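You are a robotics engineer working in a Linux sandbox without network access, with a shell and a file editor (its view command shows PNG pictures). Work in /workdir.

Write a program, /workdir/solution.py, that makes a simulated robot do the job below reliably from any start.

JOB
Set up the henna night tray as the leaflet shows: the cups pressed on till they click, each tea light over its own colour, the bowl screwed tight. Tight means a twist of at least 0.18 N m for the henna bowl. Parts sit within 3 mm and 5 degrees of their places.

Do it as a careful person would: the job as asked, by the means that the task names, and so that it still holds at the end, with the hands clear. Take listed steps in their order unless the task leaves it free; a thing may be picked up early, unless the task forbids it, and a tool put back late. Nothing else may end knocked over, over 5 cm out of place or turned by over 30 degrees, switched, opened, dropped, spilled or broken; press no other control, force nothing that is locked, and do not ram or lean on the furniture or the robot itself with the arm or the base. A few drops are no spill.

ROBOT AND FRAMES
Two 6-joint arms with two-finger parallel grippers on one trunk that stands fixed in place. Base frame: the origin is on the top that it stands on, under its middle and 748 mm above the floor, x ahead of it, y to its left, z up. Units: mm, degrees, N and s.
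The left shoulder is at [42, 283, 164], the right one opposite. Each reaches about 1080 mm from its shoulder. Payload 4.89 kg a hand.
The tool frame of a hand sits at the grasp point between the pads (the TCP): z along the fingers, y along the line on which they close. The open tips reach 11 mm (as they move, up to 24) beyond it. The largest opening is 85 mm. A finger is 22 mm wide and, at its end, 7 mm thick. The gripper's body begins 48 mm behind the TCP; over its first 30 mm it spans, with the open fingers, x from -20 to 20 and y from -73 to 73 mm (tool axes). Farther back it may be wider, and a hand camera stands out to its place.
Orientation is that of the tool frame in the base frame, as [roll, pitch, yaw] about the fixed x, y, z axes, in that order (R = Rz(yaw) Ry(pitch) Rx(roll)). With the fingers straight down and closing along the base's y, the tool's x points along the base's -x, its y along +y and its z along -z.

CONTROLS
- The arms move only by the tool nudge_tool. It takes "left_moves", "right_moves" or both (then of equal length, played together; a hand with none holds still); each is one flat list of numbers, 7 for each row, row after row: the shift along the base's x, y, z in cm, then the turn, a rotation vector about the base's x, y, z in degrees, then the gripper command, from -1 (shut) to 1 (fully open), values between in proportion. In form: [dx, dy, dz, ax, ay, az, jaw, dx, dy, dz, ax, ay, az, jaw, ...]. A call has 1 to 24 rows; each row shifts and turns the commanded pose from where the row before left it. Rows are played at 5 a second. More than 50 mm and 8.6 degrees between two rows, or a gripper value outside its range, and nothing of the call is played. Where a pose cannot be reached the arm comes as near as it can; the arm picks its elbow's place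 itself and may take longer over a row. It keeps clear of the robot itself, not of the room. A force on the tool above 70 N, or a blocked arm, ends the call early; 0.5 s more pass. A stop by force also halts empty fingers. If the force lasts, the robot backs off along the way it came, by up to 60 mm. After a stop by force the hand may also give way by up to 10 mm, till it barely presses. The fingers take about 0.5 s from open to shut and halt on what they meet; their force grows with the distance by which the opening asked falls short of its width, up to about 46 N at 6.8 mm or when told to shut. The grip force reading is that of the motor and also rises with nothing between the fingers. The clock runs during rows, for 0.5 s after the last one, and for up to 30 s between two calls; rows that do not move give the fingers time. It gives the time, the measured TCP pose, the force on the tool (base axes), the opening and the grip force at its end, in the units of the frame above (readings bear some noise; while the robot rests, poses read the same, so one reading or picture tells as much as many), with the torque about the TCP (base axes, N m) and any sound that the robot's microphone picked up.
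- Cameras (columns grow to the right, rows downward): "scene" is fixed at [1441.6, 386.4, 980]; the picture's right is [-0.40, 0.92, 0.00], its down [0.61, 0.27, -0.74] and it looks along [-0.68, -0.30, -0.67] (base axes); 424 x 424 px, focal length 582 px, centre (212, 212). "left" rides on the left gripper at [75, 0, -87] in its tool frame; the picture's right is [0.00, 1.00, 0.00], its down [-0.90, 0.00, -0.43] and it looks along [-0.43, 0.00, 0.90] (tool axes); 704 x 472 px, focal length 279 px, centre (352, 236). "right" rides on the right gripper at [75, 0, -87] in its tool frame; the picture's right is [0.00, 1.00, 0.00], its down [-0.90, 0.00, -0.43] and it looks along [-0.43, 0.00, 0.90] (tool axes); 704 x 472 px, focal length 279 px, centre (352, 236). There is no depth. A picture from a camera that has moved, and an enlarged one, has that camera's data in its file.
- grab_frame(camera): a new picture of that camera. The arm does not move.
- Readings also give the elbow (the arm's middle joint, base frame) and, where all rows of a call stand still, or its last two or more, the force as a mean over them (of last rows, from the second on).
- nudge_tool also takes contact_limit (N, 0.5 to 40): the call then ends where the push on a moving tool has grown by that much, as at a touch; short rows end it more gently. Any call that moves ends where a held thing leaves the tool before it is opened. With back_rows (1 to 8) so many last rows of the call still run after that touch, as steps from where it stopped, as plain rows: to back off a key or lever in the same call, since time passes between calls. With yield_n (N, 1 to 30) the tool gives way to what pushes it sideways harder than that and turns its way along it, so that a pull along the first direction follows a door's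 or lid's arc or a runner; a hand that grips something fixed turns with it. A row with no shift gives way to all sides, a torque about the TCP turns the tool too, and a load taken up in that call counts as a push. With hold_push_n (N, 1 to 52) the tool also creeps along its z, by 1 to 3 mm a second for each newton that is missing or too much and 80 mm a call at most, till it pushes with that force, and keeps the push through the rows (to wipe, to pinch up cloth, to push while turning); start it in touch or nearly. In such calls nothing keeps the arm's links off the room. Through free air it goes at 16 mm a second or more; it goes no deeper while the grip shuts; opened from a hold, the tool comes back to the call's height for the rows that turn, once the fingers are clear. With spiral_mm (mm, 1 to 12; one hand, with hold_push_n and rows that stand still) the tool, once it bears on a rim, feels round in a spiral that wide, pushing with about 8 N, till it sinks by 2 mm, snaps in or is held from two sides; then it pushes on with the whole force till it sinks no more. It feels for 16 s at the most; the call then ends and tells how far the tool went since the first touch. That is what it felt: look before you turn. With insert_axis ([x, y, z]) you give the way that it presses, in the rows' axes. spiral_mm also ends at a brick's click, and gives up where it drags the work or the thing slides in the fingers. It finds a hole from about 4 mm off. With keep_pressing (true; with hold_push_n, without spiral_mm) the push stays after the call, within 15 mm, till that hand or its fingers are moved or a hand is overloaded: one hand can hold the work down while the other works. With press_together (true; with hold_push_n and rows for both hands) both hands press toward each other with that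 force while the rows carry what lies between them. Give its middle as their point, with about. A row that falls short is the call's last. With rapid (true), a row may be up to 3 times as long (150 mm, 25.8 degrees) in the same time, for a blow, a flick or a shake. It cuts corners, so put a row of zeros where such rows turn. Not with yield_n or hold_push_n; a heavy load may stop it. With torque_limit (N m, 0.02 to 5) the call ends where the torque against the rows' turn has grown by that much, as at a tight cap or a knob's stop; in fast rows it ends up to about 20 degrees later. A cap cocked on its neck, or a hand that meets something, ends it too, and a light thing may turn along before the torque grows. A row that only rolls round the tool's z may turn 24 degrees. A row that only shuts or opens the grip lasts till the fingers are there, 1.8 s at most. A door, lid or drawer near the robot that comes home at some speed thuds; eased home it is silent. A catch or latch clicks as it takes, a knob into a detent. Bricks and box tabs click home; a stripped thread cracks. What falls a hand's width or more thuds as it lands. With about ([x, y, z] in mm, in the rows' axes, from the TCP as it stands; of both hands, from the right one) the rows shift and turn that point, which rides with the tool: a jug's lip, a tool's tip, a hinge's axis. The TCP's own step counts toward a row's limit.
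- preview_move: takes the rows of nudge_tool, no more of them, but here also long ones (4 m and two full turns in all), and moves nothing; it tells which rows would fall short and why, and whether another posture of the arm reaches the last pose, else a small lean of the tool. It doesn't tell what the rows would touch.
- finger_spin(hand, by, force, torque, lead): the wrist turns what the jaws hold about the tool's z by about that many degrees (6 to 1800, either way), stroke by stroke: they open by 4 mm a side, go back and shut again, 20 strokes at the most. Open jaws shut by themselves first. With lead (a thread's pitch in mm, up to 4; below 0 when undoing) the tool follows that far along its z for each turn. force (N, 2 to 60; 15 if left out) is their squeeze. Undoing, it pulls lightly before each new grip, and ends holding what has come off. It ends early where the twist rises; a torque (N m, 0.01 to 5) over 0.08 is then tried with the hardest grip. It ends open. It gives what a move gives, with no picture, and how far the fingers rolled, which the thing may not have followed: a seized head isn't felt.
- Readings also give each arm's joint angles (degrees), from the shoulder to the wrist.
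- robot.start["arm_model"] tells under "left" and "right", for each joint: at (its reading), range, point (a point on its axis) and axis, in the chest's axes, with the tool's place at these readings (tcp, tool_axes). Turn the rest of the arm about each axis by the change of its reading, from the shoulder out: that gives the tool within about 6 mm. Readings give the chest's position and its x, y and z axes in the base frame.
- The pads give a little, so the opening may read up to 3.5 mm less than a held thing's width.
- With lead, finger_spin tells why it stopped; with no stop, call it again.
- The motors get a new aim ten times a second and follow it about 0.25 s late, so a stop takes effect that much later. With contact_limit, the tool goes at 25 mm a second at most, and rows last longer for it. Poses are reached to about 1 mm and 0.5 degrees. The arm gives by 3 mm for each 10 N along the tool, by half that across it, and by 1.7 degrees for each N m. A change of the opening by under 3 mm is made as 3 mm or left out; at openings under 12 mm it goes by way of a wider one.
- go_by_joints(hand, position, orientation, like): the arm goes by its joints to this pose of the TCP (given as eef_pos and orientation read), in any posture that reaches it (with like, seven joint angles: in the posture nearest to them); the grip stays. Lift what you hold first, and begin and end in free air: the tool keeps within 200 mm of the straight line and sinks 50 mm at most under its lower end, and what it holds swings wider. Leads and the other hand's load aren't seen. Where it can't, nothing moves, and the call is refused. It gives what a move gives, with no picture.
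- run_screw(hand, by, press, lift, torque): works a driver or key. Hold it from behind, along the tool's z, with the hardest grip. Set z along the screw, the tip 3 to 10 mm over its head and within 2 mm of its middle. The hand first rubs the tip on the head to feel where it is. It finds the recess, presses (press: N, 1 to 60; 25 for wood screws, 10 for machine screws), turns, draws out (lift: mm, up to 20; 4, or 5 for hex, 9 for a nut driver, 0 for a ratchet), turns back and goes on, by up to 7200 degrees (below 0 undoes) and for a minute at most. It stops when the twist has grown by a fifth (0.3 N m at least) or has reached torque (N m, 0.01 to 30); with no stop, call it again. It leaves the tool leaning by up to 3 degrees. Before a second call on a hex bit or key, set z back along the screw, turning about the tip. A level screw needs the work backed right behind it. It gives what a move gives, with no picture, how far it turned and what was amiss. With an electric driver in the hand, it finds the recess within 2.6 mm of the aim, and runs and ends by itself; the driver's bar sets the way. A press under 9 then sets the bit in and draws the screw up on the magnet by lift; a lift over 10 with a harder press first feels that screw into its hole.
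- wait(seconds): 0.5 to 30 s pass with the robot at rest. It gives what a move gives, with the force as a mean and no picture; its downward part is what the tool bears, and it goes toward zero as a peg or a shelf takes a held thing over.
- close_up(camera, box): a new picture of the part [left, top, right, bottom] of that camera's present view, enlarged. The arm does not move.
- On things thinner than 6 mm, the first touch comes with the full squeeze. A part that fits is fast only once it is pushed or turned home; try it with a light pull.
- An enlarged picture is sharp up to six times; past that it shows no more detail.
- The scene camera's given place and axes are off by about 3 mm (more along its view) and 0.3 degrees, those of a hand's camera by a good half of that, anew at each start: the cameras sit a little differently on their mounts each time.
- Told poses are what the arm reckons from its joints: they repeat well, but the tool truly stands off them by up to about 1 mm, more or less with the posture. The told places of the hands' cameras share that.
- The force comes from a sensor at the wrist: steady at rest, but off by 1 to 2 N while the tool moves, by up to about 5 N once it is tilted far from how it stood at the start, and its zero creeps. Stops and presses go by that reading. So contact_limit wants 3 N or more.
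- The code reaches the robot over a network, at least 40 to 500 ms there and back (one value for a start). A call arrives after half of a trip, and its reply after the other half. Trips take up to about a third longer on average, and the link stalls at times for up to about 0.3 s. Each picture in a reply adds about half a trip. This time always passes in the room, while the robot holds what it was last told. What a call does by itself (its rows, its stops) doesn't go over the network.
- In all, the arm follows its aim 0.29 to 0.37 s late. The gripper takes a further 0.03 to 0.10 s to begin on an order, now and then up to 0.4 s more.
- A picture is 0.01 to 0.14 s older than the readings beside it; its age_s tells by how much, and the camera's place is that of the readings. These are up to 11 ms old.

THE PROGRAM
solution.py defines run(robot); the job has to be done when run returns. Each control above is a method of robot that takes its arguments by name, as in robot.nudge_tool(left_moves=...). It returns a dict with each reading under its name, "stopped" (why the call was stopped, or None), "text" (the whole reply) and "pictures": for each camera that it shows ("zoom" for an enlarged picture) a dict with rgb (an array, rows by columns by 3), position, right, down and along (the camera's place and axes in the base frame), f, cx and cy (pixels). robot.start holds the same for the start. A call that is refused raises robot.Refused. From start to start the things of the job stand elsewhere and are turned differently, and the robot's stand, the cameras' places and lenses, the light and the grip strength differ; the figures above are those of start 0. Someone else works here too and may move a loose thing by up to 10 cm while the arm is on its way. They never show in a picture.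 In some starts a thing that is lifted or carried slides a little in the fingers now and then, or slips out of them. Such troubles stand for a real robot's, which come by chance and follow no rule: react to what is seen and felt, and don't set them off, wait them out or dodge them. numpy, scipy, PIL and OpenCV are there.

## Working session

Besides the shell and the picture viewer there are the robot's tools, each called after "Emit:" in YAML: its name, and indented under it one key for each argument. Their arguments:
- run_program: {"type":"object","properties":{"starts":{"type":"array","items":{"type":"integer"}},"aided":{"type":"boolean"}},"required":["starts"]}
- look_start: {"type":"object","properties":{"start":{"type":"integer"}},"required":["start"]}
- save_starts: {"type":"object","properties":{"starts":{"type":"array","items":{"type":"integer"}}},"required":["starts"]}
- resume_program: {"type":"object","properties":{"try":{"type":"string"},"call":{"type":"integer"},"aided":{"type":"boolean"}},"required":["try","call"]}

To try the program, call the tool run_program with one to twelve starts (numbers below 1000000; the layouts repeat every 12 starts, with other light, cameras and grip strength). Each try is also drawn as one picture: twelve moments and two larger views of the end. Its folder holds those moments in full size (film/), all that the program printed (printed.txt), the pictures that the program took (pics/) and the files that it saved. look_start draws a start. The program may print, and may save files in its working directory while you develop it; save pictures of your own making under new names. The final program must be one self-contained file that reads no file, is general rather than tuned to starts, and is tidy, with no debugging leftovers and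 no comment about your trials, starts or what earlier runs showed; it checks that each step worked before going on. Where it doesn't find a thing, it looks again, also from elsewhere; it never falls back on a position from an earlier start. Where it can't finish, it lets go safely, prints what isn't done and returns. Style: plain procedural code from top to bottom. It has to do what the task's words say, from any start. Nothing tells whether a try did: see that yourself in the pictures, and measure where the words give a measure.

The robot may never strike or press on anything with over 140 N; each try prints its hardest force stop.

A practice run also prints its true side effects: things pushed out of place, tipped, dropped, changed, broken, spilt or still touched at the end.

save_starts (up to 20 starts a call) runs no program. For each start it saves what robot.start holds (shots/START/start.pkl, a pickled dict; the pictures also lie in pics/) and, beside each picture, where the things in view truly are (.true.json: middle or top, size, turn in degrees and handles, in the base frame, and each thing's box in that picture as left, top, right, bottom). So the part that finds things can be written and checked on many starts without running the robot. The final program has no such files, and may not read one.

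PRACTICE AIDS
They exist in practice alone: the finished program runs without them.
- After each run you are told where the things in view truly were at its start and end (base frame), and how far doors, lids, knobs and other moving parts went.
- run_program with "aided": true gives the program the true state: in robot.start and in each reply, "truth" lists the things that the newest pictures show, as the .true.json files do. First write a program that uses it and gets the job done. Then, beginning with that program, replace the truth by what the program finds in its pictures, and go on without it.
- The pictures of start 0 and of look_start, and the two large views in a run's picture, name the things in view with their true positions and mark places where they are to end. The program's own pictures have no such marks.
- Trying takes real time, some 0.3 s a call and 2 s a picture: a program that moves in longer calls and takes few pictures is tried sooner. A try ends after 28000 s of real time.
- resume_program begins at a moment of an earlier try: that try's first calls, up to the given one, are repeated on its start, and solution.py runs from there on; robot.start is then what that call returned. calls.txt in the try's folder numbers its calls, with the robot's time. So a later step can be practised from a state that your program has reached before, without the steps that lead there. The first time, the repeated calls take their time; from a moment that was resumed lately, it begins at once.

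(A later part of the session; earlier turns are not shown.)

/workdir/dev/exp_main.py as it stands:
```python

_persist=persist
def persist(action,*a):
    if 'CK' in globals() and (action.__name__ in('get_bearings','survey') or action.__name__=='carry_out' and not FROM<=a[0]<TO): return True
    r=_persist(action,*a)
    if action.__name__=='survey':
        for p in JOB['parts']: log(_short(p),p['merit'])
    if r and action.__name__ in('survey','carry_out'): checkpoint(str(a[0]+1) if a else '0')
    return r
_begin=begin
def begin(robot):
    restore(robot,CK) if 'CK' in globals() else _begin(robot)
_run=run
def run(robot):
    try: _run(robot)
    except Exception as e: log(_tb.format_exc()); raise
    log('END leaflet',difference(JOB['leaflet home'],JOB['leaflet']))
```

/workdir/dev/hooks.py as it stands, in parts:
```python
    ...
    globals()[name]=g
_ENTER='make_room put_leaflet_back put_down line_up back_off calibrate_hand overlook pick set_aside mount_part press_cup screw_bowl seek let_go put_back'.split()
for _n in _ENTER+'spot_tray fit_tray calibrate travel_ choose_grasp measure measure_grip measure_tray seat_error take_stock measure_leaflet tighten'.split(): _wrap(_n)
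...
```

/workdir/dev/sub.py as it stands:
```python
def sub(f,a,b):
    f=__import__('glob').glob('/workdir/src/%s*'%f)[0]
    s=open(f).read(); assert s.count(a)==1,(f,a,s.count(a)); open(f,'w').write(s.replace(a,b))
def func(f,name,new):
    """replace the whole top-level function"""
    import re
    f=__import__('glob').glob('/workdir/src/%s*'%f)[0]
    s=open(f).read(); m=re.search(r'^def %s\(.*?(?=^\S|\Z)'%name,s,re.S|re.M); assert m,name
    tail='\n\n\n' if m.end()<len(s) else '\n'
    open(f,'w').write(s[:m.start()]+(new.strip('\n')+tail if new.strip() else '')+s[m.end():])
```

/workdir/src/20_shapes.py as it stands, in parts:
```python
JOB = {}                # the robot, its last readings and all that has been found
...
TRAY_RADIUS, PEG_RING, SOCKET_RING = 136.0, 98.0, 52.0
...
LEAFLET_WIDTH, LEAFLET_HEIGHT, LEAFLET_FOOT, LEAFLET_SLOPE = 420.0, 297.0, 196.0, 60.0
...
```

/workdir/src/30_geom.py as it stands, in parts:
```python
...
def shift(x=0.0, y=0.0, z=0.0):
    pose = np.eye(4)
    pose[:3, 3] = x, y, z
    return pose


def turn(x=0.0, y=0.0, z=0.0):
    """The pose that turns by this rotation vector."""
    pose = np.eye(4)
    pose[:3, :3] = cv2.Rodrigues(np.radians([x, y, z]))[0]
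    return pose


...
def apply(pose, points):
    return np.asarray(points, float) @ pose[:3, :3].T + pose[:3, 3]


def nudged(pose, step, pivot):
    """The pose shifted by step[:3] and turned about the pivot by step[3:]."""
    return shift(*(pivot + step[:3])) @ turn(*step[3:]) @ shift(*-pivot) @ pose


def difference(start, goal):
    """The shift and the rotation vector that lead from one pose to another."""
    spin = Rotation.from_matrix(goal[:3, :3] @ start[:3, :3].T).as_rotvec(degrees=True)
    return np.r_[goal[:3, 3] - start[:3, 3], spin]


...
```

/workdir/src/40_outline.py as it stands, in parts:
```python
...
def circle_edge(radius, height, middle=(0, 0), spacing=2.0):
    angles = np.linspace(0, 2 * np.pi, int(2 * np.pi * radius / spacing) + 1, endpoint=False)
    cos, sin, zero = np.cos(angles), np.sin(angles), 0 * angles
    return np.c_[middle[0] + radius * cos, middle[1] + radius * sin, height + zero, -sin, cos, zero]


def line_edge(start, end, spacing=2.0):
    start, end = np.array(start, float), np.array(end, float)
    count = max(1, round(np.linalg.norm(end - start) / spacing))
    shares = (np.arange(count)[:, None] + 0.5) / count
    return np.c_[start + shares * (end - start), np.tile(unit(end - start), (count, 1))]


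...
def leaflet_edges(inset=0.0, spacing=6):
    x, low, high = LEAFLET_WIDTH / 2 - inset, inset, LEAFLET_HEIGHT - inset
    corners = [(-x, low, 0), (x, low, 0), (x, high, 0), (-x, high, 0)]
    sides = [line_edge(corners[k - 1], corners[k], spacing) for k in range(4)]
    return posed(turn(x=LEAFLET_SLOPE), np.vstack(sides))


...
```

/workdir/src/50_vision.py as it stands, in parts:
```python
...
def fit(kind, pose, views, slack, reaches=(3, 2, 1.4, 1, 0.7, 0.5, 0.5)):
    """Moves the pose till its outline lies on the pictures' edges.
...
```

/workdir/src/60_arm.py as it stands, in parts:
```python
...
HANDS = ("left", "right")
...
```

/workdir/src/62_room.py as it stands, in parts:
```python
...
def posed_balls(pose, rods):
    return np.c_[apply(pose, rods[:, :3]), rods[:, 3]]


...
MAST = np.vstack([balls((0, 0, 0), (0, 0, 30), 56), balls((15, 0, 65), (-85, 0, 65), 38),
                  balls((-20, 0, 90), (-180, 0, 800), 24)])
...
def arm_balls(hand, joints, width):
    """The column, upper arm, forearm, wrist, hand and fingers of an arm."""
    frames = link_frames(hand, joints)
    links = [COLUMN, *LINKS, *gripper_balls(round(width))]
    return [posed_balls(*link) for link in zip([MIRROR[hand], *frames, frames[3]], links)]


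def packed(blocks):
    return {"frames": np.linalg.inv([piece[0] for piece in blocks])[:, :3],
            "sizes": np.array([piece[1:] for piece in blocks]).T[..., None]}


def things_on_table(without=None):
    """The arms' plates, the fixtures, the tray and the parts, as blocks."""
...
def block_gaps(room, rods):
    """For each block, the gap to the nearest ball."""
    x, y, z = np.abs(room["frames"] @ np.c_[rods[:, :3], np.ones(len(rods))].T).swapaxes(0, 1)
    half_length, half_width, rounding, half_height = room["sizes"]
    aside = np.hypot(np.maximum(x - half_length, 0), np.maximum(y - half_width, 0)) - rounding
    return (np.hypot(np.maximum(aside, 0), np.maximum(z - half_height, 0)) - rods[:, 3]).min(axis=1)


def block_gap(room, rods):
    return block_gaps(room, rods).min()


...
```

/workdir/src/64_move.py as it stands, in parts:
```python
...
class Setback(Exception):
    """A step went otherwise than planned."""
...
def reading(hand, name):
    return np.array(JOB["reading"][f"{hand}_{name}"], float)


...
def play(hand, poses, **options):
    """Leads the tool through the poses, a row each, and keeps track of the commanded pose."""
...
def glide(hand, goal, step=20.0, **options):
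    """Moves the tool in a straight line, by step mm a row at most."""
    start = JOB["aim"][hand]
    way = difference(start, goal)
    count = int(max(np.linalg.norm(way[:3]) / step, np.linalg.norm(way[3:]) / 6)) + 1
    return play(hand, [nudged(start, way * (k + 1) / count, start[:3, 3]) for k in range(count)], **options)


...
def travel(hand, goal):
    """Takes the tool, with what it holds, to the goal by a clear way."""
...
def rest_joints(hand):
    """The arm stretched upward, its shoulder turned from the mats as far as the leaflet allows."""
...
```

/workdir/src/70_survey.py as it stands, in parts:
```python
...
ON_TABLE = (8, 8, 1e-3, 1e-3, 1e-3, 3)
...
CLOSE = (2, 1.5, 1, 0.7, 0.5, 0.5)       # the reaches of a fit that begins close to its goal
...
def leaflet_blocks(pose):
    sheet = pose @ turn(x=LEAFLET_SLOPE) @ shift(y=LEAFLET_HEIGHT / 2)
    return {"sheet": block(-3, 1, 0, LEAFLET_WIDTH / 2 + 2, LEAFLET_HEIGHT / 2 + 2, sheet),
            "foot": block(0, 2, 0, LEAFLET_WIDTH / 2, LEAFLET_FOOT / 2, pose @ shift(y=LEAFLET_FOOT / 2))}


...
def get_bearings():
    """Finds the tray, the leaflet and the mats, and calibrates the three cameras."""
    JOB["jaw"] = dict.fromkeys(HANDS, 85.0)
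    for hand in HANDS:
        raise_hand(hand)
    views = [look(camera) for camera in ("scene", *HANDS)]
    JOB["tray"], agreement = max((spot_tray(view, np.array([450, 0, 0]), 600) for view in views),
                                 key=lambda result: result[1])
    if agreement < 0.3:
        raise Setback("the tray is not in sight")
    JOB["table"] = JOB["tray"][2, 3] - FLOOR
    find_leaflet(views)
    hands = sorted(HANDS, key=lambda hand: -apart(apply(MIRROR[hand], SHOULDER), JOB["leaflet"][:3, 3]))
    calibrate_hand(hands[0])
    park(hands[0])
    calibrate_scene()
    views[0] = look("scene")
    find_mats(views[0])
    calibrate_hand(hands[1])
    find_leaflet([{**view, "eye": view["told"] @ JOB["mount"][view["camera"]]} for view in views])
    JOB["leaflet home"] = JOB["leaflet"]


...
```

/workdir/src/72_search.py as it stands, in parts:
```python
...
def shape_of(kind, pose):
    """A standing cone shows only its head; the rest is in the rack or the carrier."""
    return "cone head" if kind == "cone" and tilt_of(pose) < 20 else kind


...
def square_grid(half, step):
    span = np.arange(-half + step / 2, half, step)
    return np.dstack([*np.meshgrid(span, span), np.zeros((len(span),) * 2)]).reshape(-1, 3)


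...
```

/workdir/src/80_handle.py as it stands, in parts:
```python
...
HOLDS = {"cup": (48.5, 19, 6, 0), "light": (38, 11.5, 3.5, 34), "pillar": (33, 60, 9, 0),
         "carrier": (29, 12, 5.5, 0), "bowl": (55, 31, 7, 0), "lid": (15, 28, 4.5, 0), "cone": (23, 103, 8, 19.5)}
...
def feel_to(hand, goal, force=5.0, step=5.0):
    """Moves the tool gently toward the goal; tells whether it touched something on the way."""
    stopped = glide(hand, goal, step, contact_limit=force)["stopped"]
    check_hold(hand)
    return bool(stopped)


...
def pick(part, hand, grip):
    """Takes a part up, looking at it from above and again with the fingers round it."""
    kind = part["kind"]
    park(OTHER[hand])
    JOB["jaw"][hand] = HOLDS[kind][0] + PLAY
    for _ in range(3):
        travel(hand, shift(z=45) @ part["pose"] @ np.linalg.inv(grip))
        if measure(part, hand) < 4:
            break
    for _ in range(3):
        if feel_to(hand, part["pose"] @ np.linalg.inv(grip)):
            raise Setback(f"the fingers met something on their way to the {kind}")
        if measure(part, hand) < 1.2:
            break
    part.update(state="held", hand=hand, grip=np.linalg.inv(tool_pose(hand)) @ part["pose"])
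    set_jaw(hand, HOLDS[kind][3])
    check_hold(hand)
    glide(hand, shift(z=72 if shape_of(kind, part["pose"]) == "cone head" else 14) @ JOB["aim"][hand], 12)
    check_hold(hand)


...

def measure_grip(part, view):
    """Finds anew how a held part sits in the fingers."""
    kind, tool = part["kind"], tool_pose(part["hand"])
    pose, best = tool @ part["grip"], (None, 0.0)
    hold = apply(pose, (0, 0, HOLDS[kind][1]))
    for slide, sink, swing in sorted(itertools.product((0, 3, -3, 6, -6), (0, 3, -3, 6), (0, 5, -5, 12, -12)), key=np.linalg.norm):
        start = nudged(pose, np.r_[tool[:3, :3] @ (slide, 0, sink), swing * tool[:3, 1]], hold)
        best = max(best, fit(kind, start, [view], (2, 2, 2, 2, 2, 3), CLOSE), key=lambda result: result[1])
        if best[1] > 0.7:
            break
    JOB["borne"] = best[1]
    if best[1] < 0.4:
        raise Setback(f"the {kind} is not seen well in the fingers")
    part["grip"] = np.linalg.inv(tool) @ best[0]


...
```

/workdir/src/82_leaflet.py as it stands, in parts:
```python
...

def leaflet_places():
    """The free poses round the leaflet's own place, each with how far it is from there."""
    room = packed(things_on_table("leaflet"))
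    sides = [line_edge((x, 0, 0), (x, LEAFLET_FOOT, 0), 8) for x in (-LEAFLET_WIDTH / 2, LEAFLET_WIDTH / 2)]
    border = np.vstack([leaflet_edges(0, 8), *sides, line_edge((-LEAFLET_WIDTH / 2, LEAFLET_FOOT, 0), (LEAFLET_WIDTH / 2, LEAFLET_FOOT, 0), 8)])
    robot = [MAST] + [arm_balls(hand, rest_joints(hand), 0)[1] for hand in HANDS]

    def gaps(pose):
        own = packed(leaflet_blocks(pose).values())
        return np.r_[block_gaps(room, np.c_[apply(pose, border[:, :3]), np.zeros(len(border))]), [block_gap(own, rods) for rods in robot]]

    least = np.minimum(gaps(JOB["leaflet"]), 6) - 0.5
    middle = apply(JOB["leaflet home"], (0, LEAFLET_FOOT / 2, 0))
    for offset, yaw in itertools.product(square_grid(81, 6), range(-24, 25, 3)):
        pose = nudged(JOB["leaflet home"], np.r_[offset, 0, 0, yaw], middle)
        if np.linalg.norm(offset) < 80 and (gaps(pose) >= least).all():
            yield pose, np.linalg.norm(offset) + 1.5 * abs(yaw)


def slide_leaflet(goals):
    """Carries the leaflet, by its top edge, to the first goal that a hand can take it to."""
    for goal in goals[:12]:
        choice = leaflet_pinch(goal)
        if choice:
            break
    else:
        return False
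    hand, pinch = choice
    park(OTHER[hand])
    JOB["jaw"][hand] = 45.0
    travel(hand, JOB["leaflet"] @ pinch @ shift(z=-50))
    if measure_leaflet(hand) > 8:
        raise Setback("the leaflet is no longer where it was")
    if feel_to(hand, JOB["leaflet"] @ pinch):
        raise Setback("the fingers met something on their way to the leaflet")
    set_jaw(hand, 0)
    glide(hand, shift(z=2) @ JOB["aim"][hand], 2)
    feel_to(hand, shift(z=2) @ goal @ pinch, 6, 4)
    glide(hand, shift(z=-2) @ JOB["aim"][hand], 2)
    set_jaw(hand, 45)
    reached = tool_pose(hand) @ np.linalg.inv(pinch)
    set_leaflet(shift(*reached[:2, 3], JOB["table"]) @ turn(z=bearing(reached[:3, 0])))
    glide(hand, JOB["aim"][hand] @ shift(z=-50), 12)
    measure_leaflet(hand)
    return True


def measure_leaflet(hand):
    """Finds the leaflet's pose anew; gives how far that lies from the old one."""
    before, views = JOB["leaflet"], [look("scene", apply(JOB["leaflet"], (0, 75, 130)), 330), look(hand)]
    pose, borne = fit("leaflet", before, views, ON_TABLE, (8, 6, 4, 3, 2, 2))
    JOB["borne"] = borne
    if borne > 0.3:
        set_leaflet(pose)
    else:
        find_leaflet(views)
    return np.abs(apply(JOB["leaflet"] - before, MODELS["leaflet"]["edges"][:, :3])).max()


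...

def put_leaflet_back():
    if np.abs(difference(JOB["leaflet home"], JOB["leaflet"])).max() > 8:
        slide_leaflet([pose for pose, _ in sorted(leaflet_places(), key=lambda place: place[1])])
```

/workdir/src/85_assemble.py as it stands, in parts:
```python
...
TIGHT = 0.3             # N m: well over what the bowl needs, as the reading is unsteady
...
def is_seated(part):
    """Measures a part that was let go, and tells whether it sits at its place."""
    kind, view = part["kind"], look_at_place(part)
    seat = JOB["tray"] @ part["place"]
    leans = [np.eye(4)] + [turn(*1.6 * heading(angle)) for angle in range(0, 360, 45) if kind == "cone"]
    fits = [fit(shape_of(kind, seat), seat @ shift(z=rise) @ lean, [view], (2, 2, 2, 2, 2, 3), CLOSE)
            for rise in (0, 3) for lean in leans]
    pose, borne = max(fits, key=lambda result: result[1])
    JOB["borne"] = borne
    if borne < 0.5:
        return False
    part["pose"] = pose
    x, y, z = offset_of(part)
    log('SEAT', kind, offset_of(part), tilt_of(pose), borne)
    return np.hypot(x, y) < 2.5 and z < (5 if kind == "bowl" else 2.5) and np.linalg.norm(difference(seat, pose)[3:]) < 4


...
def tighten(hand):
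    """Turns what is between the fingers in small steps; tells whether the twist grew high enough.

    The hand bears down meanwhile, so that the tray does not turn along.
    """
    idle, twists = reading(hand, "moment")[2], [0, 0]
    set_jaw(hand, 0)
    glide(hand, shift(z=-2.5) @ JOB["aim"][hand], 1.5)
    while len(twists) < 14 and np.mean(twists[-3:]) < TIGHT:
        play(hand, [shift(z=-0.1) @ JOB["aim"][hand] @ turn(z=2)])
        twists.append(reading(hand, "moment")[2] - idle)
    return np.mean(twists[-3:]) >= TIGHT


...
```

View /tmp/m.png

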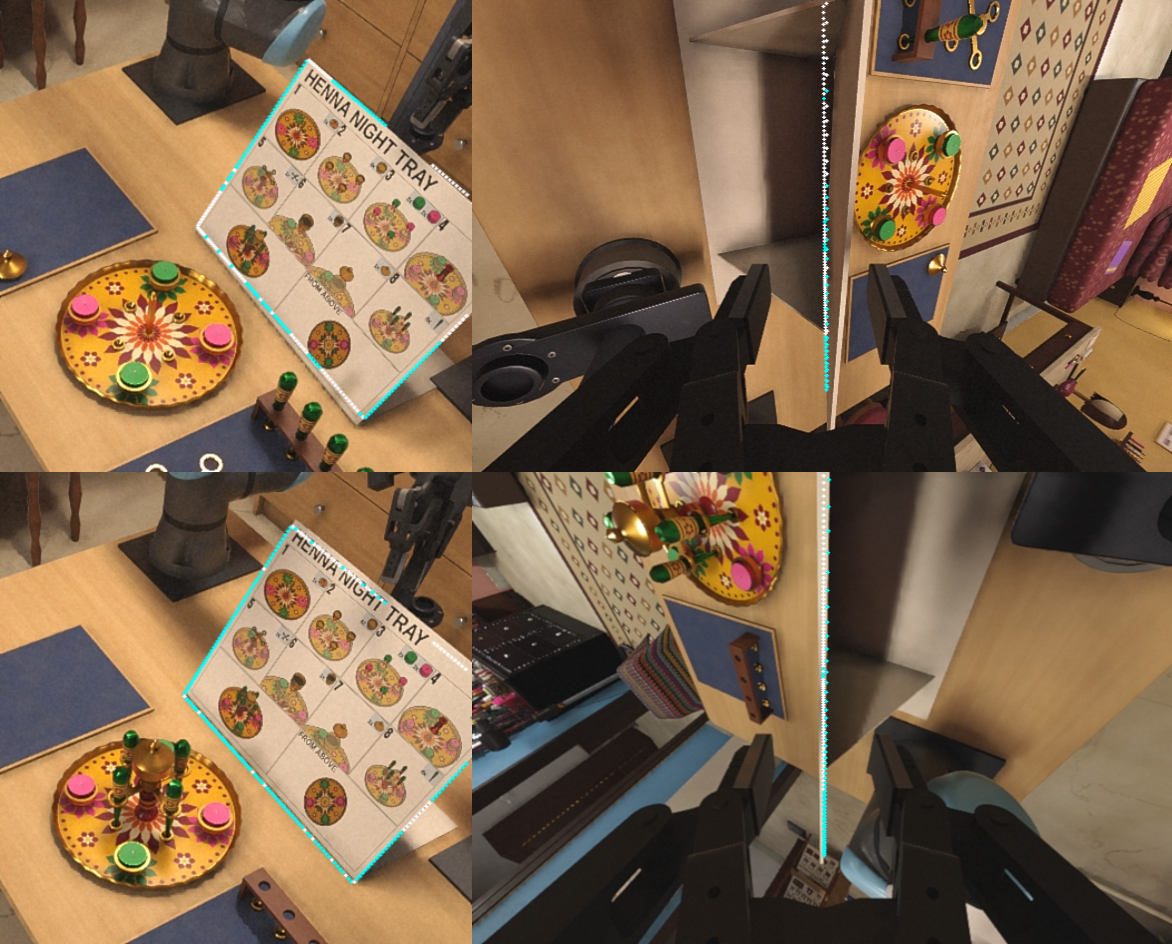

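```bash
cd /workdir && cat dev/sub.py && cat > /tmp/e.py <<'E'
from sub import *
func('82','leaflet_places','''def leaflet_check():
    """A test of whether the leaflet has room at a pose, as much as it has now or at its own place."""
    room, half = packed(things_on_table("leaflet")), LEAFLET_WIDTH / 2
    corners = [(-half, 0, 0), (-half, LEAFLET_FOOT, 0), (half, LEAFLET_FOOT, 0), (half, 0, 0)]
    border = np.vstack([leaflet_edges(0, 8)] + [line_edge(a, b, 8) for a, b in zip(corners, corners[1:])])
    border = np.c_[border[:, :3], np.zeros(len(border))]
    robot = [MAST] + [arm_balls(hand, rest_joints(hand), 0)[1] for hand in HANDS]

    def gaps(pose):
        own = packed(leaflet_blocks(pose).values())
        return np.r_[block_gaps(room, posed_balls(pose, border)), [block_gap(own, rods) for rods in robot]]

    least = np.minimum(gaps(JOB["leaflet"]), 6) - 0.5
    return lambda pose: (gaps(pose) >= least).all()


def leaflet_places():
    """The poses round the leaflet's own place that it has a free way to, each with how far off it is."""
    has_room, now = leaflet_check(), JOB["leaflet"]
    middle = apply(JOB["leaflet home"], (0, LEAFLET_FOOT / 2, 0))
    for offset, yaw in itertools.product(square_grid(81, 6), range(-24, 25, 3)):
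        pose = nudged(JOB["leaflet home"], np.r_[offset, 0, 0, yaw], middle)
        if np.linalg.norm(offset) < 80 and has_room(pose):
            if all(has_room(nudged(now, share * difference(now, pose), now[:3, 3])) for share in (0.5, 0.25, 0.75)):
                yield pose, np.linalg.norm(offset) + 1.5 * abs(yaw)
''')
sub('82',', as much as it has now or at its own place."""','."""')
sub('82','''    travel(hand, JOB["leaflet"] @ pinch @ shift(z=-50))
    if measure_leaflet(hand) > 8:
        raise Setback("the leaflet is no longer where it was")
''','''    for _ in range(3):
        travel(hand, JOB["leaflet"] @ pinch @ shift(z=-50))
        if measure_leaflet(hand) < 15:
            break
''')
sub('82','''    glide(hand, shift(z=2) @ JOB["aim"][hand], 2)
    feel_to(hand, shift(z=2) @ goal @ pinch, 6, 4)
    glide(hand, shift(z=-2) @ JOB["aim"][hand], 2)
''','''    glide(hand, shift(z=11) @ JOB["aim"][hand], 3)
    feel_to(hand, shift(z=11) @ goal @ pinch, 6, 4)
    feel_to(hand, shift(z=(goal @ pinch - JOB["aim"][hand])[2, 3]) @ JOB["aim"][hand], 3, 1.5)
''')
sub('82','''    pose, borne = fit("leaflet", before, views, ON_TABLE, (8, 6, 4, 3, 2, 2))
''','''    pose, borne = max((fit("leaflet", before, views, slack, (8, 6, 4, 3, 2, 2))
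                       for slack in (ON_TABLE, (8, 8, 1, 1, 1, 3))), key=lambda result: result[1])
''')
func('82','put_leaflet_back','''def put_leaflet_back():
    """Carries the leaflet to its own place or, if the tray is in the way now, close to it."""
    home = JOB["leaflet home"]
    if np.abs(difference(home, JOB["leaflet"])).max() < 15:
        return
    rim = posed_balls(JOB["tray"], circle_edge(TRAY_RADIUS, 0)[:, :4] * (1, 1, 1, 0))
    is_free = block_gap(packed(leaflet_blocks(home).values()), rim) > 4
    if not (is_free and slide_leaflet([home])):
        slide_leaflet([pose for pose, _ in sorted(leaflet_places(), key=lambda place: place[1])])
    if np.abs(difference(home, JOB["leaflet"])).max() > 28:
        raise Setback("the leaflet is not back at its place")
''')
sub('80','''    pose, best = tool @ part["grip"], (None, 0.0)
    hold = apply(pose, (0, 0, HOLDS[kind][1]))
    for slide, sink, swing in sorted(itertools.product((0, 3, -3, 6, -6), (0, 3, -3, 6), (0, 5, -5, 12, -12)), key=np.linalg.norm):
        start = nudged(pose, np.r_[tool[:3, :3] @ (slide, 0, sink), swing * tool[:3, 1]], hold)
        best = max(best, fit(kind, start, [view], (2, 2, 2, 2, 2, 3), CLOSE), key=lambda result: result[1])
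        if best[1] > 0.7:
            break
''','''    pose, best = tool @ part["grip"], (None, 0.0)
    hold = apply(pose, (0, 0, HOLDS[kind][1]))
    for slide, sink, swing in sorted(itertools.product((0, 3, -3, 6, -6), (0, 3, -3, 6), (0, 5, -5, 12, -12)), key=np.linalg.norm):
        start = nudged(pose, np.r_[tool[:3, :3] @ (slide, 0, sink), swing * tool[:3, 1]], hold)
        best = max(best, fit_closely(kind, start, view), key=lambda result: result[1])
        if best[1] > 0.7:
            break
''')
sub('80','''def measure_grip(''','''def fit_closely(kind, start, view):
    """A fit from a pose close by; a short part's tilt is changed only if that is clearly better."""
    level = fit(kind, start, [view], (2, 2, 2, 1e-3, 1e-3, 3), CLOSE)
    free = fit(kind, start, [view], (2, 2, 2, 2, 2, 3), CLOSE)
    return free if kind.startswith("cone") or free[1] > level[1] + 0.1 else level


def measure_grip(''')
sub('85','''    fits = [fit(shape_of(kind, seat), seat @ shift(z=rise) @ lean, [view], (2, 2, 2, 2, 2, 3), CLOSE)
            for rise in (0, 3) for lean in leans]
''','''    fits = [fit_closely(shape_of(kind, seat), seat @ shift(z=rise) @ lean, view) for rise in (0, 3) for lean in leans]
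''')
sub('85','''    return np.hypot(x, y) < 2.5 and z < (5 if kind == "bowl" else 2.5) and np.linalg.norm(difference(seat, pose)[3:]) < 4
''','''    aside, above = {"bowl": (2.5, 5), "cone": (4, 3.5)}.get(kind, (2.5, 2.5))
    return np.hypot(x, y) < aside and z < above and np.linalg.norm(difference(seat, pose)[3:]) < 4.5
''')
sub('85','''    while len(twists) < 14 and np.mean(twists[-3:]) < TIGHT:
        play(hand, [shift(z=-0.1) @ JOB["aim"][hand] @ turn(z=2)])
        twists.append(reading(hand, "moment")[2] - idle)
''','''    while len(twists) < 14 and np.mean(twists[-3:]) < TIGHT:
        play(hand, [shift(z=-0.1) @ JOB["aim"][hand] @ turn(z=2)])
        twists.append(max(reading(hand, "moment")[2] - idle, 0))
''')
sub('70','''    JOB["jaw"] = dict.fromkeys(HANDS, 85.0)
    for hand in HANDS:
        raise_hand''','''    for hand in HANDS:
        raise_hand''')
E
./py /tmp/e.py && ./mk dev/hooks.py dev/exp_main.py; grep -E 'measure_grip|SEAT' runs/018_start25/log.txt | cut -c1-200 | awk 'NR%3==0' | head -14; grep -n -E 'overlook|take_stock|seek|CHECKPOINT 0' runs/018_start25/log.txt | head -30 | cut -c1-200
```

```text
def sub(f,a,b):
    f=__import__('glob').glob('/workdir/src/%s*'%f)[0]
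    s=open(f).read(); assert s.count(a)==1,(f,a,s.count(a)); open(f,'w').write(s.replace(a,b))
def func(f,name,new):
    """replace the whole top-level function"""
    import re
    f=__import__('glob').glob('/workdir/src/%s*'%f)[0]
    s=open(f).read(); m=re.search(r'^def %s\(.*?(?=^\S|\Z)'%name,s,re.S|re.M); assert m,name
    tail='\n\n\n' if m.end()<len(s) else '\n'
    open(f,'w').write(s[:m.start()]+(new.strip('\n')+tail if new.strip() else '')+s[m.end():])
1937 solution.py
[116 v51 362s r551] = measure_grip (<cup  held [282.1, -159.3, -5.4] t0.0/-144 y-0.0>, v51) -> None borne 0.85 [1.1, 0.1, 34.3] t179.6/-134 y-164.8
[143 v56 408s r610] SEAT cup [ 0.32 -0.23  0.76] 0.2900763944779873 0.8700564971751412
[181 v63 480s r698] = measure_grip (<light pink held [457.9, -232.0, 2.6] t0.0/-10 y0.0>, v63) -> None borne 0.89 [0.3, -0.1, 30.9] t179.9/-139 y-165.0
[201 v68 508s r733] SEAT light [0.19 0.05 0.81] 2.6410557707138005 0.9702970297029703
[224 v75 546s r782] = measure_grip (<light green held [546.8, -345.6, 2.6] t0.0/-9 y0.0>, v75) -> None borne 0.95 [0.3, -0.1, 31.7] t178.5/153 y165.2
[260 v86 621s r876] SEAT pillar [-0.17 -0.3   1.04] 0.220654271546051 0.7007874015748031
[310 v102 721s r994] = measure_grip (<bowl  held [597.8, 479.8, 8.0] t60.8/73 y75.0>, v102) -> None borne 0.96 [1.5, -0.4, 44.3] t179.5/159 y-179.8
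[340 v107 873s r1229] = measure_grip (<lid  held [585.6, -155.0, 2.6] t0.0/178 y0.1>, v107) -> None borne 0.67 [-0.6, 0.0, 48.5] t175.6/2 y-164.7
[359 v113 905s r1264] = measure_grip (<cone green held [416.7, 268.6, 2.7] t2.3/-47 y0.1>, v113) -> None borne 0.79 [-0.1, -0.1, 118.5] t179.9/-49 y-105.2
[382 v119 946s r1314] SEAT cone [0.47 2.32 1.76] 1.229762669293128 0.8208092485549133
[408 v128 988s r1362] = measure_grip (<cone green held [416.8, 417.4, 3.5] t1.2/-47 y0.0>, v128) -> None borne 0.81 [3.1, -1.1, 120.5] t178.3/154 y134.8
40:[26 v13 60s r61] > overlook ([529.7, 346.94, -2.04], 230)
44:[32 v16 73s r73] = overlook ([529.7, 346.94, -2.04], 230) -> (v14, v15, v16)  
45:[32 v16 73s r73] > overlook ([484.97, -231.61, -2.04], 230)
49:[38 v19 86s r82] = overlook ([484.97, -231.61, -2.04], 230) -> (v17, v18, v19)  
50:[38 v19 86s r242] = take_stock ((((v14, v15, v16), [529.7, 346.94, -2.04], 260), ((v17, v18, v19), [484.97, -231.61, -2.04], 260))) -> ([603.91, 496.15, 17.06], [606.79, 496.95, 25.23], [263.0, 230
51:[38 v19 86s r242] > seek (cup, ([603.91, 496.15, 17.06], [606.79, 496.95, 25.23], [263.0, 230.45, 18.74]))
52:[38 v19 86s r242] > overlook ([603.91, 496.15, 14.6], 90, 180)
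53:[39 v20 86s r259] = overlook ([603.91, 496.15, 14.6], 90, 180) -> (v20)  
54:[39 v20 86s r263] = take_stock ((((v20), [603.91, 496.15, 14.6], 90))) -> ([604.02, 495.96, 17.29], [606.09, 496.69, 23.39], [607.75, 511.95, 18.5], [604.46, 508.22, 18.83], [600.5, 502.28, 22.55],
55:[39 v20 86s r263] > overlook ([263.0, 230.45, 14.6], 90, 180)
58:[44 v23 128s r271] = overlook ([263.0, 230.45, 14.6], 90, 180) -> (v21, v22, v23)  
59:[44 v23 128s r286] = take_stock ((((v21, v22, v23), [263.0, 230.45, 14.6], 90))) -> ([257.19, 230.73, 19.91], [259.78, 224.49, 18.11], [273.63, 226.35, 20.72], [256.98, 216.61, 25.99], [278.9, 271.
60:[44 v23 128s r286] > overlook ([484.97, -231.61, 14.6], 170, 180)
64:[50 v26 158s r306] = overlook ([484.97, -231.61, 14.6], 170, 180) -> (v24, v25, v26)  
65:[50 v26 158s r327] = take_stock ((((v24, v25, v26), [484.97, -231.61, 14.6], 170))) -> ()  
66:[50 v26 158s r327] > overlook ([529.7, 346.94, 14.6], 170, 180)
71:[57 v29 196s r351] = overlook ([529.7, 346.94, 14.6], 170, 180) -> (v27, v28, v29)  
72:[57 v29 196s r370] = take_stock ((((v27, v28, v29), [529.7, 346.94, 14.6], 170))) -> ()  
73:[57 v29 196s r370] > overlook ([694.97, -231.61, 14.6], 170, 180)
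77:[63 v32 225s r390] = overlook ([694.97, -231.61, 14.6], 170, 180) -> (v30, v31, v32)  
78:[63 v32 225s r403] = take_stock ((((v30, v31, v32), [694.97, -231.61, 14.6], 170))) -> ([845.43, -400.15, 14.29], [860.76, -400.27, 14.33], [857.03, -365.99, 21.27], [860.44, -380.79, 14.02])  
79:[63 v32 225s r403] > overlook ([845.43, -400.15, 14.6], 90, 180)
83:[69 v35 248s r418] = overlook ([845.43, -400.15, 14.6], 90, 180) -> (v33, v34, v35)  
84:[69 v35 248s r421] = take_stock ((((v33, v34, v35), [845.43, -400.15, 14.6], 90))) -> ()  
85:[69 v35 248s r421] > overlook ([589.97, -49.75, 14.6], 170, 180)
89:[75 v38 262s r432] = overlook ([589.97, -49.75, 14.6], 170, 180) -> (v36, v37, v38)  
90:[75 v38 262s r448] = take_stock ((((v36, v37, v38), [589.97, -49.75, 14.6], 170))) -> ([441.93, 24.4, 14.19], [485.8, 78.98, 17.6], [452.47, 16.48, 12.49], [471.23, 28.8, 14.07])  
91:[75 v38 262s r448] > overlook ([441.93, 24.4, 14.6], 90, 180)
94:[80 v41 284s r463] = overlook ([441.93, 24.4, 14.6], 90, 180) -> (v39, v40, v41)  
95:[80 v41 284s r471] = take_stock ((((v39, v40, v41), [441.93, 24.4, 14.6], 90))) -> ()  
```

Emit:
run_program:
  starts: [29,30,31,32,33,34]

```text
start 29: the program ran to its end; ended at 755 s after 330 calls; force stops 0; side effects: none; picture: runs/020_start29/film.png
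truly, at the start (base frame, mm): henna tray middle [368.0, 48.0, 37.0], turned 39.0 degrees; turned pillar middle [677.0, 248.0, 29.0], turned 37.0 degrees; cone carrier middle [629.0, 122.0, 7.0], turned 67.0 degrees; domed lid middle [302.0, -186.0, 17.0], turned 138.0 degrees; bridal henna cone middle [506.0, 217.0, 58.0], turned 37.0 degrees; tea light middle [152.0, -136.0, 6.0], turned 67.0 degrees; bridal henna cone middle [545.0, 248.0, 58.0], turned 37.0 degrees; tea light middle [188.0, -301.0, 6.0], turned -90.0 degrees; bridal henna cone middle [585.0, 278.0, 58.0], turned 37.0 degrees; tea light middle [227.0, -226.0, 6.0], turned 35.0 degrees; bridal henna cone middle [625.0, 308.0, 58.0], turned 37.0 degrees; tea light middle [240.0, -140.0, 6.0], turned -78.0 degrees; henna bowl middle [749.0, 146.0, 18.0], turned -53.0 degrees; candle cup middle [52.0, -146.0, 10.0], turned 53.0 degrees; candle cup middle [99.0, -93.0, 10.0], turned -51.0 degrees; candle cup middle [193.0, -36.0, 10.0], turned -72.0 degrees
truly, at the end (base frame, mm): henna tray middle [366.0, 47.0, 37.0], turned 48.0 degrees; turned pillar middle [365.0, 46.0, 26.0], turned 9.0 degrees; cone carrier middle [366.0, 47.0, 66.0], turned 48.0 degrees; domed lid middle [365.0, 47.0, 128.0], turned 157.0 degrees; bridal henna cone middle [402.0, 87.0, 55.0], turned -125.0 degrees; tea light middle [361.0, 145.0, 20.0], turned -154.0 degrees; bridal henna cone middle [329.0, 82.0, 55.0], turned 115.0 degrees; tea light middle [464.0, 51.0, 20.0], turned 3.0 degrees; bridal henna cone middle [332.0, 9.0, 55.0], turned 56.0 degrees; tea light middle [371.0, -52.0, 20.0], turned 158.0 degrees; bridal henna cone middle [403.0, 12.0, 55.0], turned 85.0 degrees; tea light middle [267.0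, 42.0, 20.0], turned -76.0 degrees; henna bowl middle [366.0, 47.0, 95.0], turned -66.0 degrees; candle cup middle [370.0, -51.0, 8.0], turned -169.0 degrees; candle cup middle [268.0, 42.0, 8.0], turned -48.0 degrees; candle cup middle [361.0, 144.0, 8.0], turned -85.0 degrees
Setback: the cup is no longer where it was.

start 30: the program ran to its end; ended at 5165 s after 899 calls; force stops 0; side effects: none; picture: runs/020_start30/film.png
truly, at the start (base frame, mm): henna tray middle [502.0, 59.0, 43.0], turned 97.0 degrees; turned pillar middle [468.0, 419.0, 35.0], turned 94.0 degrees; cone carrier middle [608.0, 304.0, 13.0], turned 178.0 degrees; domed lid middle [638.0, -137.0, 23.0], turned -145.0 degrees; bridal henna cone middle [399.0, 259.0, 64.0], turned 94.0 degrees; tea light middle [531.0, -235.0, 12.0], turned -20.0 degrees; bridal henna cone middle [395.0, 309.0, 64.0], turned 94.0 degrees; tea light middle [464.0, -237.0, 12.0], turned -59.0 degrees; bridal henna cone middle [392.0, 359.0, 64.0], turned 94.0 degrees; tea light middle [606.0, -234.0, 12.0], turned 94.0 degrees; bridal henna cone middle [389.0, 408.0, 64.0], turned 94.0 degrees; tea light middle [520.0, -168.0, 12.0], turned -49.0 degrees; henna bowl middle [311.0, 420.0, 19.0], turned 35.0 degrees; candle cup middle [431.0, -323.0, 16.0], turned 4.0 degrees; candle cup middle [392.0, -251.0, 16.0], turned -180.0 degrees; candle cup middle [366.0, -174.0, 13.0], turned -25.0 degrees
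truly, at the end (base frame, mm): henna tray middle [502.0, 59.0, 43.0], turned 97.0 degrees; turned pillar middle [503.0, 59.0, 32.0], turned 51.0 degrees; cone carrier middle [502.0, 59.0, 72.0], turned 179.0 degrees; domed lid middle [638.0, -137.0, 23.0], turned -145.0 degrees; bridal henna cone middle [399.0, 259.0, 64.0], turned 94.0 degrees; tea light middle [425.0, 120.0, 25.0], turned -59.0 degrees; bridal henna cone middle [395.0, 309.0, 64.0], turned 94.0 degrees; tea light middle [442.0, -18.0, 25.0], turned -113.0 degrees; bridal henna cone middle [392.0, 359.0, 64.0], turned 94.0 degrees; tea light middle [579.0, -2.0, 25.0], turned -155.0 degrees; bridal henna cone middle [389.0, 408.0, 64.0], turned 94.0 degrees; tea light middle [563.0, 136.0, 25.0], turned 33.0 degrees; henna bowl middle [311.0, 420.0, 19.0], turned 35.0 degrees; candle cup middle [425.0, 119.0, 13.0], turned 55.0 degrees; candle cup middle [563.0, 136.0, 13.0], turned -98.0 degrees; candle cup middle [579.0, -2.0, 13.0], turned 29.0 degrees
Setback: the carrier is not seen to sit at its place.
Setback: the carrier is no longer where it was.
Setback: no carrier was found.
Setback: no carrier was found.
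Setback: no carrier was found.
Setback: no carrier was found.
Setback: no carrier was found.
Setback: no carrier was found.
Setback: no carrier was found.
Not done: setting a carrier.
Not done: setting a bowl.
Not done: setting a lid.
Not done: setting a cone.
Not done: setting a cone.
Not done: setting a cone.
Not done: setting a cone.

start 31: the simulator could not run this start; take another

start 32: the simulator could not run this start; take another

start 33: the program ran to its end; ended at 751 s after 342 calls; force stops 0; side effects: none; picture: runs/020_start33/film.png
truly, at the start (base frame, mm): henna tray middle [384.0, 23.0, 43.0], turned 44.0 degrees; turned pillar middle [653.0, 253.0, 35.0], turned 67.0 degrees; cone carrier middle [618.0, 122.0, 13.0], turned -29.0 degrees; domed lid middle [292.0, -212.0, 23.0], turned 36.0 degrees; bridal henna cone middle [467.0, 239.0, 64.0], turned 45.0 degrees; tea light middle [176.0, -169.0, 12.0], turned 3.0 degrees; bridal henna cone middle [502.0, 274.0, 64.0], turned 45.0 degrees; tea light middle [121.0, -308.0, 12.0], turned 139.0 degrees; bridal henna cone middle [538.0, 309.0, 64.0], turned 45.0 degrees; tea light middle [209.0, -218.0, 12.0], turned 119.0 degrees; bridal henna cone middle [573.0, 344.0, 64.0], turned 45.0 degrees; tea light middle [280.0, -134.0, 12.0], turned -70.0 degrees; henna bowl middle [747.0, 188.0, 24.0], turned 51.0 degrees; candle cup middle [45.0, -139.0, 16.0], turned -54.0 degrees; candle cup middle [108.0, -93.0, 16.0], turned -54.0 degrees; candle cup middle [165.0, -19.0, 16.0], turned -50.0 degrees
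truly, at the end (base frame, mm): henna tray middle [382.0, 25.0, 43.0], turned 43.0 degrees; turned pillar middle [382.0, 25.0, 32.0], turned 35.0 degrees; cone carrier middle [382.0, 26.0, 72.0], turned -46.0 degrees; domed lid middle [382.0, 26.0, 134.0], turned 65.0 degrees; bridal henna cone middle [421.0, 60.0, 61.0], turned -122.0 degrees; tea light middle [384.0, 123.0, 25.0], turned 107.0 degrees; bridal henna cone middle [347.0, 62.0, 61.0], turned 103.0 degrees; tea light middle [481.0, 23.0, 25.0], turned 137.0 degrees; bridal henna cone middle [343.0, -10.0, 61.0], turned 58.0 degrees; tea light middle [380.0, -72.0, 25.0], turned -137.0 degrees; bridal henna cone middle [417.0, -11.0, 61.0], turned 88.0 degrees; tea light middle [284.0, 28.0, 25.0], turned -133.0 degrees; henna bowl middle [382.0, 25.0, 101.0], turned 2.0 degrees; candle cup middle [480.0, 23.0, 13.0], turned -116.0 degrees; candle cup middle [284.0, 28.0, 13.0], turned -56.0 degrees; candle cup middle [385.0, 123.0, 13.0], turned -111.0 degrees

start 34: the program ran to its end; ended at 796 s after 338 calls; force stops 0; side effects: none; picture: runs/020_start34/film.png
truly, at the start (base frame, mm): henna tray middle [531.0, -22.0, 46.0], turned 86.0 degrees; turned pillar middle [544.0, 341.0, 38.0], turned 86.0 degrees; cone carrier middle [605.0, 221.0, 16.0], turned 116.0 degrees; domed lid middle [604.0, -216.0, 26.0], turned 78.0 degrees; bridal henna cone middle [452.0, 192.0, 67.0], turned 86.0 degrees; tea light middle [504.0, -306.0, 15.0], turned -128.0 degrees; bridal henna cone middle [456.0, 242.0, 67.0], turned 86.0 degrees; tea light middle [597.0, -414.0, 15.0], turned 26.0 degrees; bridal henna cone middle [460.0, 292.0, 67.0], turned 86.0 degrees;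 tea light middle [627.0, -333.0, 15.0], turned -57.0 degrees; bridal henna cone middle [464.0, 342.0, 67.0], turned 86.0 degrees; tea light middle [522.0, -224.0, 15.0], turned 29.0 degrees; henna bowl middle [714.0, 388.0, 21.0], turned -43.0 degrees; candle cup middle [402.0, -388.0, 19.0], turned -4.0 degrees; candle cup middle [408.0, -311.0, 19.0], turned -4.0 degrees; candle cup middle [354.0, -233.0, 15.0], turned -163.0 degrees
truly, at the end (base frame, mm): henna tray middle [529.0, -21.0, 46.0], turned 87.0 degrees; turned pillar middle [529.0, -21.0, 35.0], turned 50.0 degrees; cone carrier middle [529.0, -21.0, 75.0], turned 87.0 degrees; domed lid middle [528.0, -22.0, 137.0], turned 91.0 degrees; bridal henna cone middle [532.0, 31.0, 64.0], turned -68.0 degrees; tea light middle [463.0, 52.0, 28.0], turned -162.0 degrees; bridal henna cone middle [476.0, -18.0, 64.0], turned 157.0 degrees; tea light middle [602.0, 44.0, 28.0], turned 127.0 degrees; bridal henna cone middle [525.0, -74.0, 64.0], turned 112.0 degrees; tea light middle [594.0, -95.0, 28.0], turned 60.0 degrees; bridal henna cone middle [582.0, -25.0, 64.0], turned 166.0 degrees; tea light middle [455.0, -87.0, 28.0], turned -35.0 degrees; henna bowl middle [529.0, -21.0, 104.0], turned -131.0 degrees; candle cup middle [602.0, 44.0, 16.0], turned 109.0 degrees; candle cup middle [455.0, -86.0, 16.0], turned 86.0 degrees; candle cup middle [464.0, 52.0, 16.0], turned -108.0 degrees
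Setback: the fingers met something on their way to the leaflet.
```

```bash
cd /workdir; ./sm 20 170 8; grep -n -E 'carrier' runs/020_start30/log.txt | head -24 | cut -c1-220; for s in 29 33 34; do grep -E 'tighten|finger' runs/020_start$s/log.txt | cut -c1-250; done
```

```text
== 020_start29 330 755.3 s nudge_tool
[97 v31] > make_room (<cup  loose [63.4,-247.3,2.3] t55.9/-143 y-149.6>)
[104 v33] > put_down (<cup  held [63.7,-247.0,2.3] t56.1/-143 y-149.7>,[60.7,-249.2,-2.4] t0.0/0 y-165.0)
[111 v34] !! measure ('the cup is no longer where it was') 
[330 v92] END leaflet [0. 0. 0. 0. 0. 0.]
== 020_start30 899 5165.1 s nudge_tool
[184 v54] > make_room (<pillar red loose [468.5,418.6,3.5] t0.0/170 y0.0>)
[233 v69] !! measure ('the carrier is no longer where it was') 
[899 v445] END leaflet [-1.91 -2.51 -0.   -0.    0.   -0.4 ]
== 020_start33 342 750.7 s nudge_tool
[161 v47] > make_room (<light green loose [120.7,-306.9,4.5] t0.1/-127 y-0.0>)
[167 v49] > put_down (<light green held [120.9,-307.8,3.8] t0.0/30 y-0.1>,[154.3,-278.4,4.2] t0.0/0 y30.0)
[214 v61] > make_room (<bowl  loose [745.9,188.4,3.2] t0.1/20 y-0.0>)
[342 v95] END leaflet [ 1.09 -1.53 -0.   -0.   -0.    0.04]
== 020_start34 338 795.8 s nudge_tool
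[78 v27] > make_room (<cup  loose [479.7,-394.7,6.2] t0.0/-11 y-0.0>)
[82 v29] !! make_room ('the fingers met something on their way to the leaflet') 
[82 v29] > make_room (<cup  loose [479.7,-394.7,6.2] t0.0/-11 y-0.0>)
[338 v96] END leaflet [-2.69  2.16 -1.16  0.08 -0.08  0.18]
64:[45 v22 125s r221] <carrier  loose [607.4, 303.7, 3.3] t0.1/-170 y-0.9> 1.38150910084547
328:[212 v62 405s r569] > seek (carrier)
329:[212 v62 405s r569] = choose_grasp (<carrier  loose [607.4, 303.7, 3.3] t0.1/-170 y-0.9>, [0.0, 0.0, 62.0] t0.0/0 y0.0) -> (left, [0.0, -0.0, 29.9] t180.0/90 y165.0, None) borne 0.75 
330:[212 v62 405s r569] > pick (<carrier  loose [607.4, 303.7, 3.3] t0.1/-170 y-0.9>, left, [0.0, -0.0, 29.9] t180.0/90 y165.0)
332:[214 v63 409s r572] = measure (<carrier  loose [607.9, 304.1, 4.3] t0.0/178 y-2.0>, left) -> 1.14 borne 0.95 
334:[216 v64 411s r575] = measure (<carrier  loose [608.1, 303.9, 4.3] t0.0/-156 y-2.1>, left) -> 0.28 borne 0.93 
337:[218 v64 414s r579] > line_up (<carrier  held [608.1, 303.9, 4.3] t0.0/-156 y-2.1>, [0.0, 0.0, 62.0] t0.0/0 y0.0)
340:[220 v65 418s r584] = measure_grip (<carrier  held [608.1, 303.9, 4.3] t0.0/-156 y-2.1>, v65) -> None borne 0.87 [0.5, 0.3, 30.0] t179.9/-90 y165.5
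356:[231 v68 434s r601] > seek (carrier)
357:[231 v68 434s r602] = choose_grasp (<carrier  loose [502.0, 59.0, 63.5] t0.2/172 y6.7>, [0.0, 0.0, 62.0] t0.0/0 y0.0) -> (left, [-0.0, -0.0, 29.9] t180.0/90 y-150.0, None) borne 0.36 
358:[231 v68 434s r602] > pick (<carrier  loose [502.0, 59.0, 63.5] t0.2/172 y6.7>, left, [-0.0, -0.0, 29.9] t180.0/90 y-150.0)
360:[233 v69 436s r604] !! measure Setback('the carrier is no longer where it was') 
364:[234 v69 439s r606] > seek (carrier)
461:[322 v120 1056s r1577] > seek (carrier)
568:[420 v177 1747s r2587] > seek (carrier)
672:[515 v231 2460s r3613] > seek (carrier)
776:[610 v285 3143s r4669] > seek (carrier)
875:[700 v336 3803s r5734] > seek (carrier)
979:[795 v390 4481s r6807] > seek (carrier)
[244 v70 550s r726]    . finger r 0 {'by': 1000, 'force': 25, 'torque': 0.15, 'lead': 1.0} [366.5, 47.5, 119.9] [179.7, 0.9, 122.0] F [-0.9, -0.6, 0.0] Mz 0.01 w 68.2 0.2 ['fingers rolled: 1000.0', 'strokes: 7']
[247 v70 596s r800]    . finger r 0 {'by': 1000, 'force': 25, 'torque': 0.15, 'lead': 1.0} [366.2, 46.6, 117.0] [-179.5, 0.8, -172.4] F [-1.5, -0.1, 0.5] Mz 0.04 w 68.9 0.0 ['fingers rolled: 454.0', 'strokes: 5', 'stopped: the twist at the wrist rose
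[255 v72 606s r815] = tighten (right) -> True borne 0.87 
[243 v69 539s r747]    . finger l 0 {'by': 1000, 'force': 25, 'torque': 0.15, 'lead': 1.0} [382.3, 24.2, 126.2] [-179.7, -0.3, 44.5] F [-0.1, 0.0, 0.2] Mz 0.0 w 67.1 0.0 ['fingers rolled: 1000.0', 'strokes: 7']
[246 v69 585s r826]    . finger l 0 {'by': 1000, 'force': 25, 'torque': 0.15, 'lead': 1.0} [382.2, 24.7, 124.6] [179.7, -0.6, 103.3] F [0.6, -0.1, 0.4] Mz 0.0 w 68.6 0.1 ['fingers rolled: 455.0', 'strokes: 5', 'stopped: the twist at the wrist rose to
[254 v70 594s r842] = tighten (left) -> True borne 0.95 
[82 v29 216s r307] !! make_room Setback('the fingers met something on their way to the leaflet') 
[240 v71 571s r768]    . finger l 0 {'by': 1000, 'force': 25, 'torque': 0.15, 'lead': 1.0} [529.5, -21.2, 130.4] [179.2, 0.4, 49.2] F [-0.9, 0.5, 0.5] Mz -0.03 w 68.9 0.1 ['fingers rolled: 1000.0', 'strokes: 7']
[243 v71 616s r845]    . finger l 0 {'by': 1000, 'force': 25, 'torque': 0.15, 'lead': 1.0} [529.5, -21.6, 128.6] [-179.9, 1.0, 124.6] F [-1.3, -0.1, 0.6] Mz -0.01 w 67.6 0.1 ['fingers rolled: 427.0', 'strokes: 5', 'stopped: the twist at the wrist ros
[250 v72 625s r860] = tighten (left) -> True borne 0.89 
```

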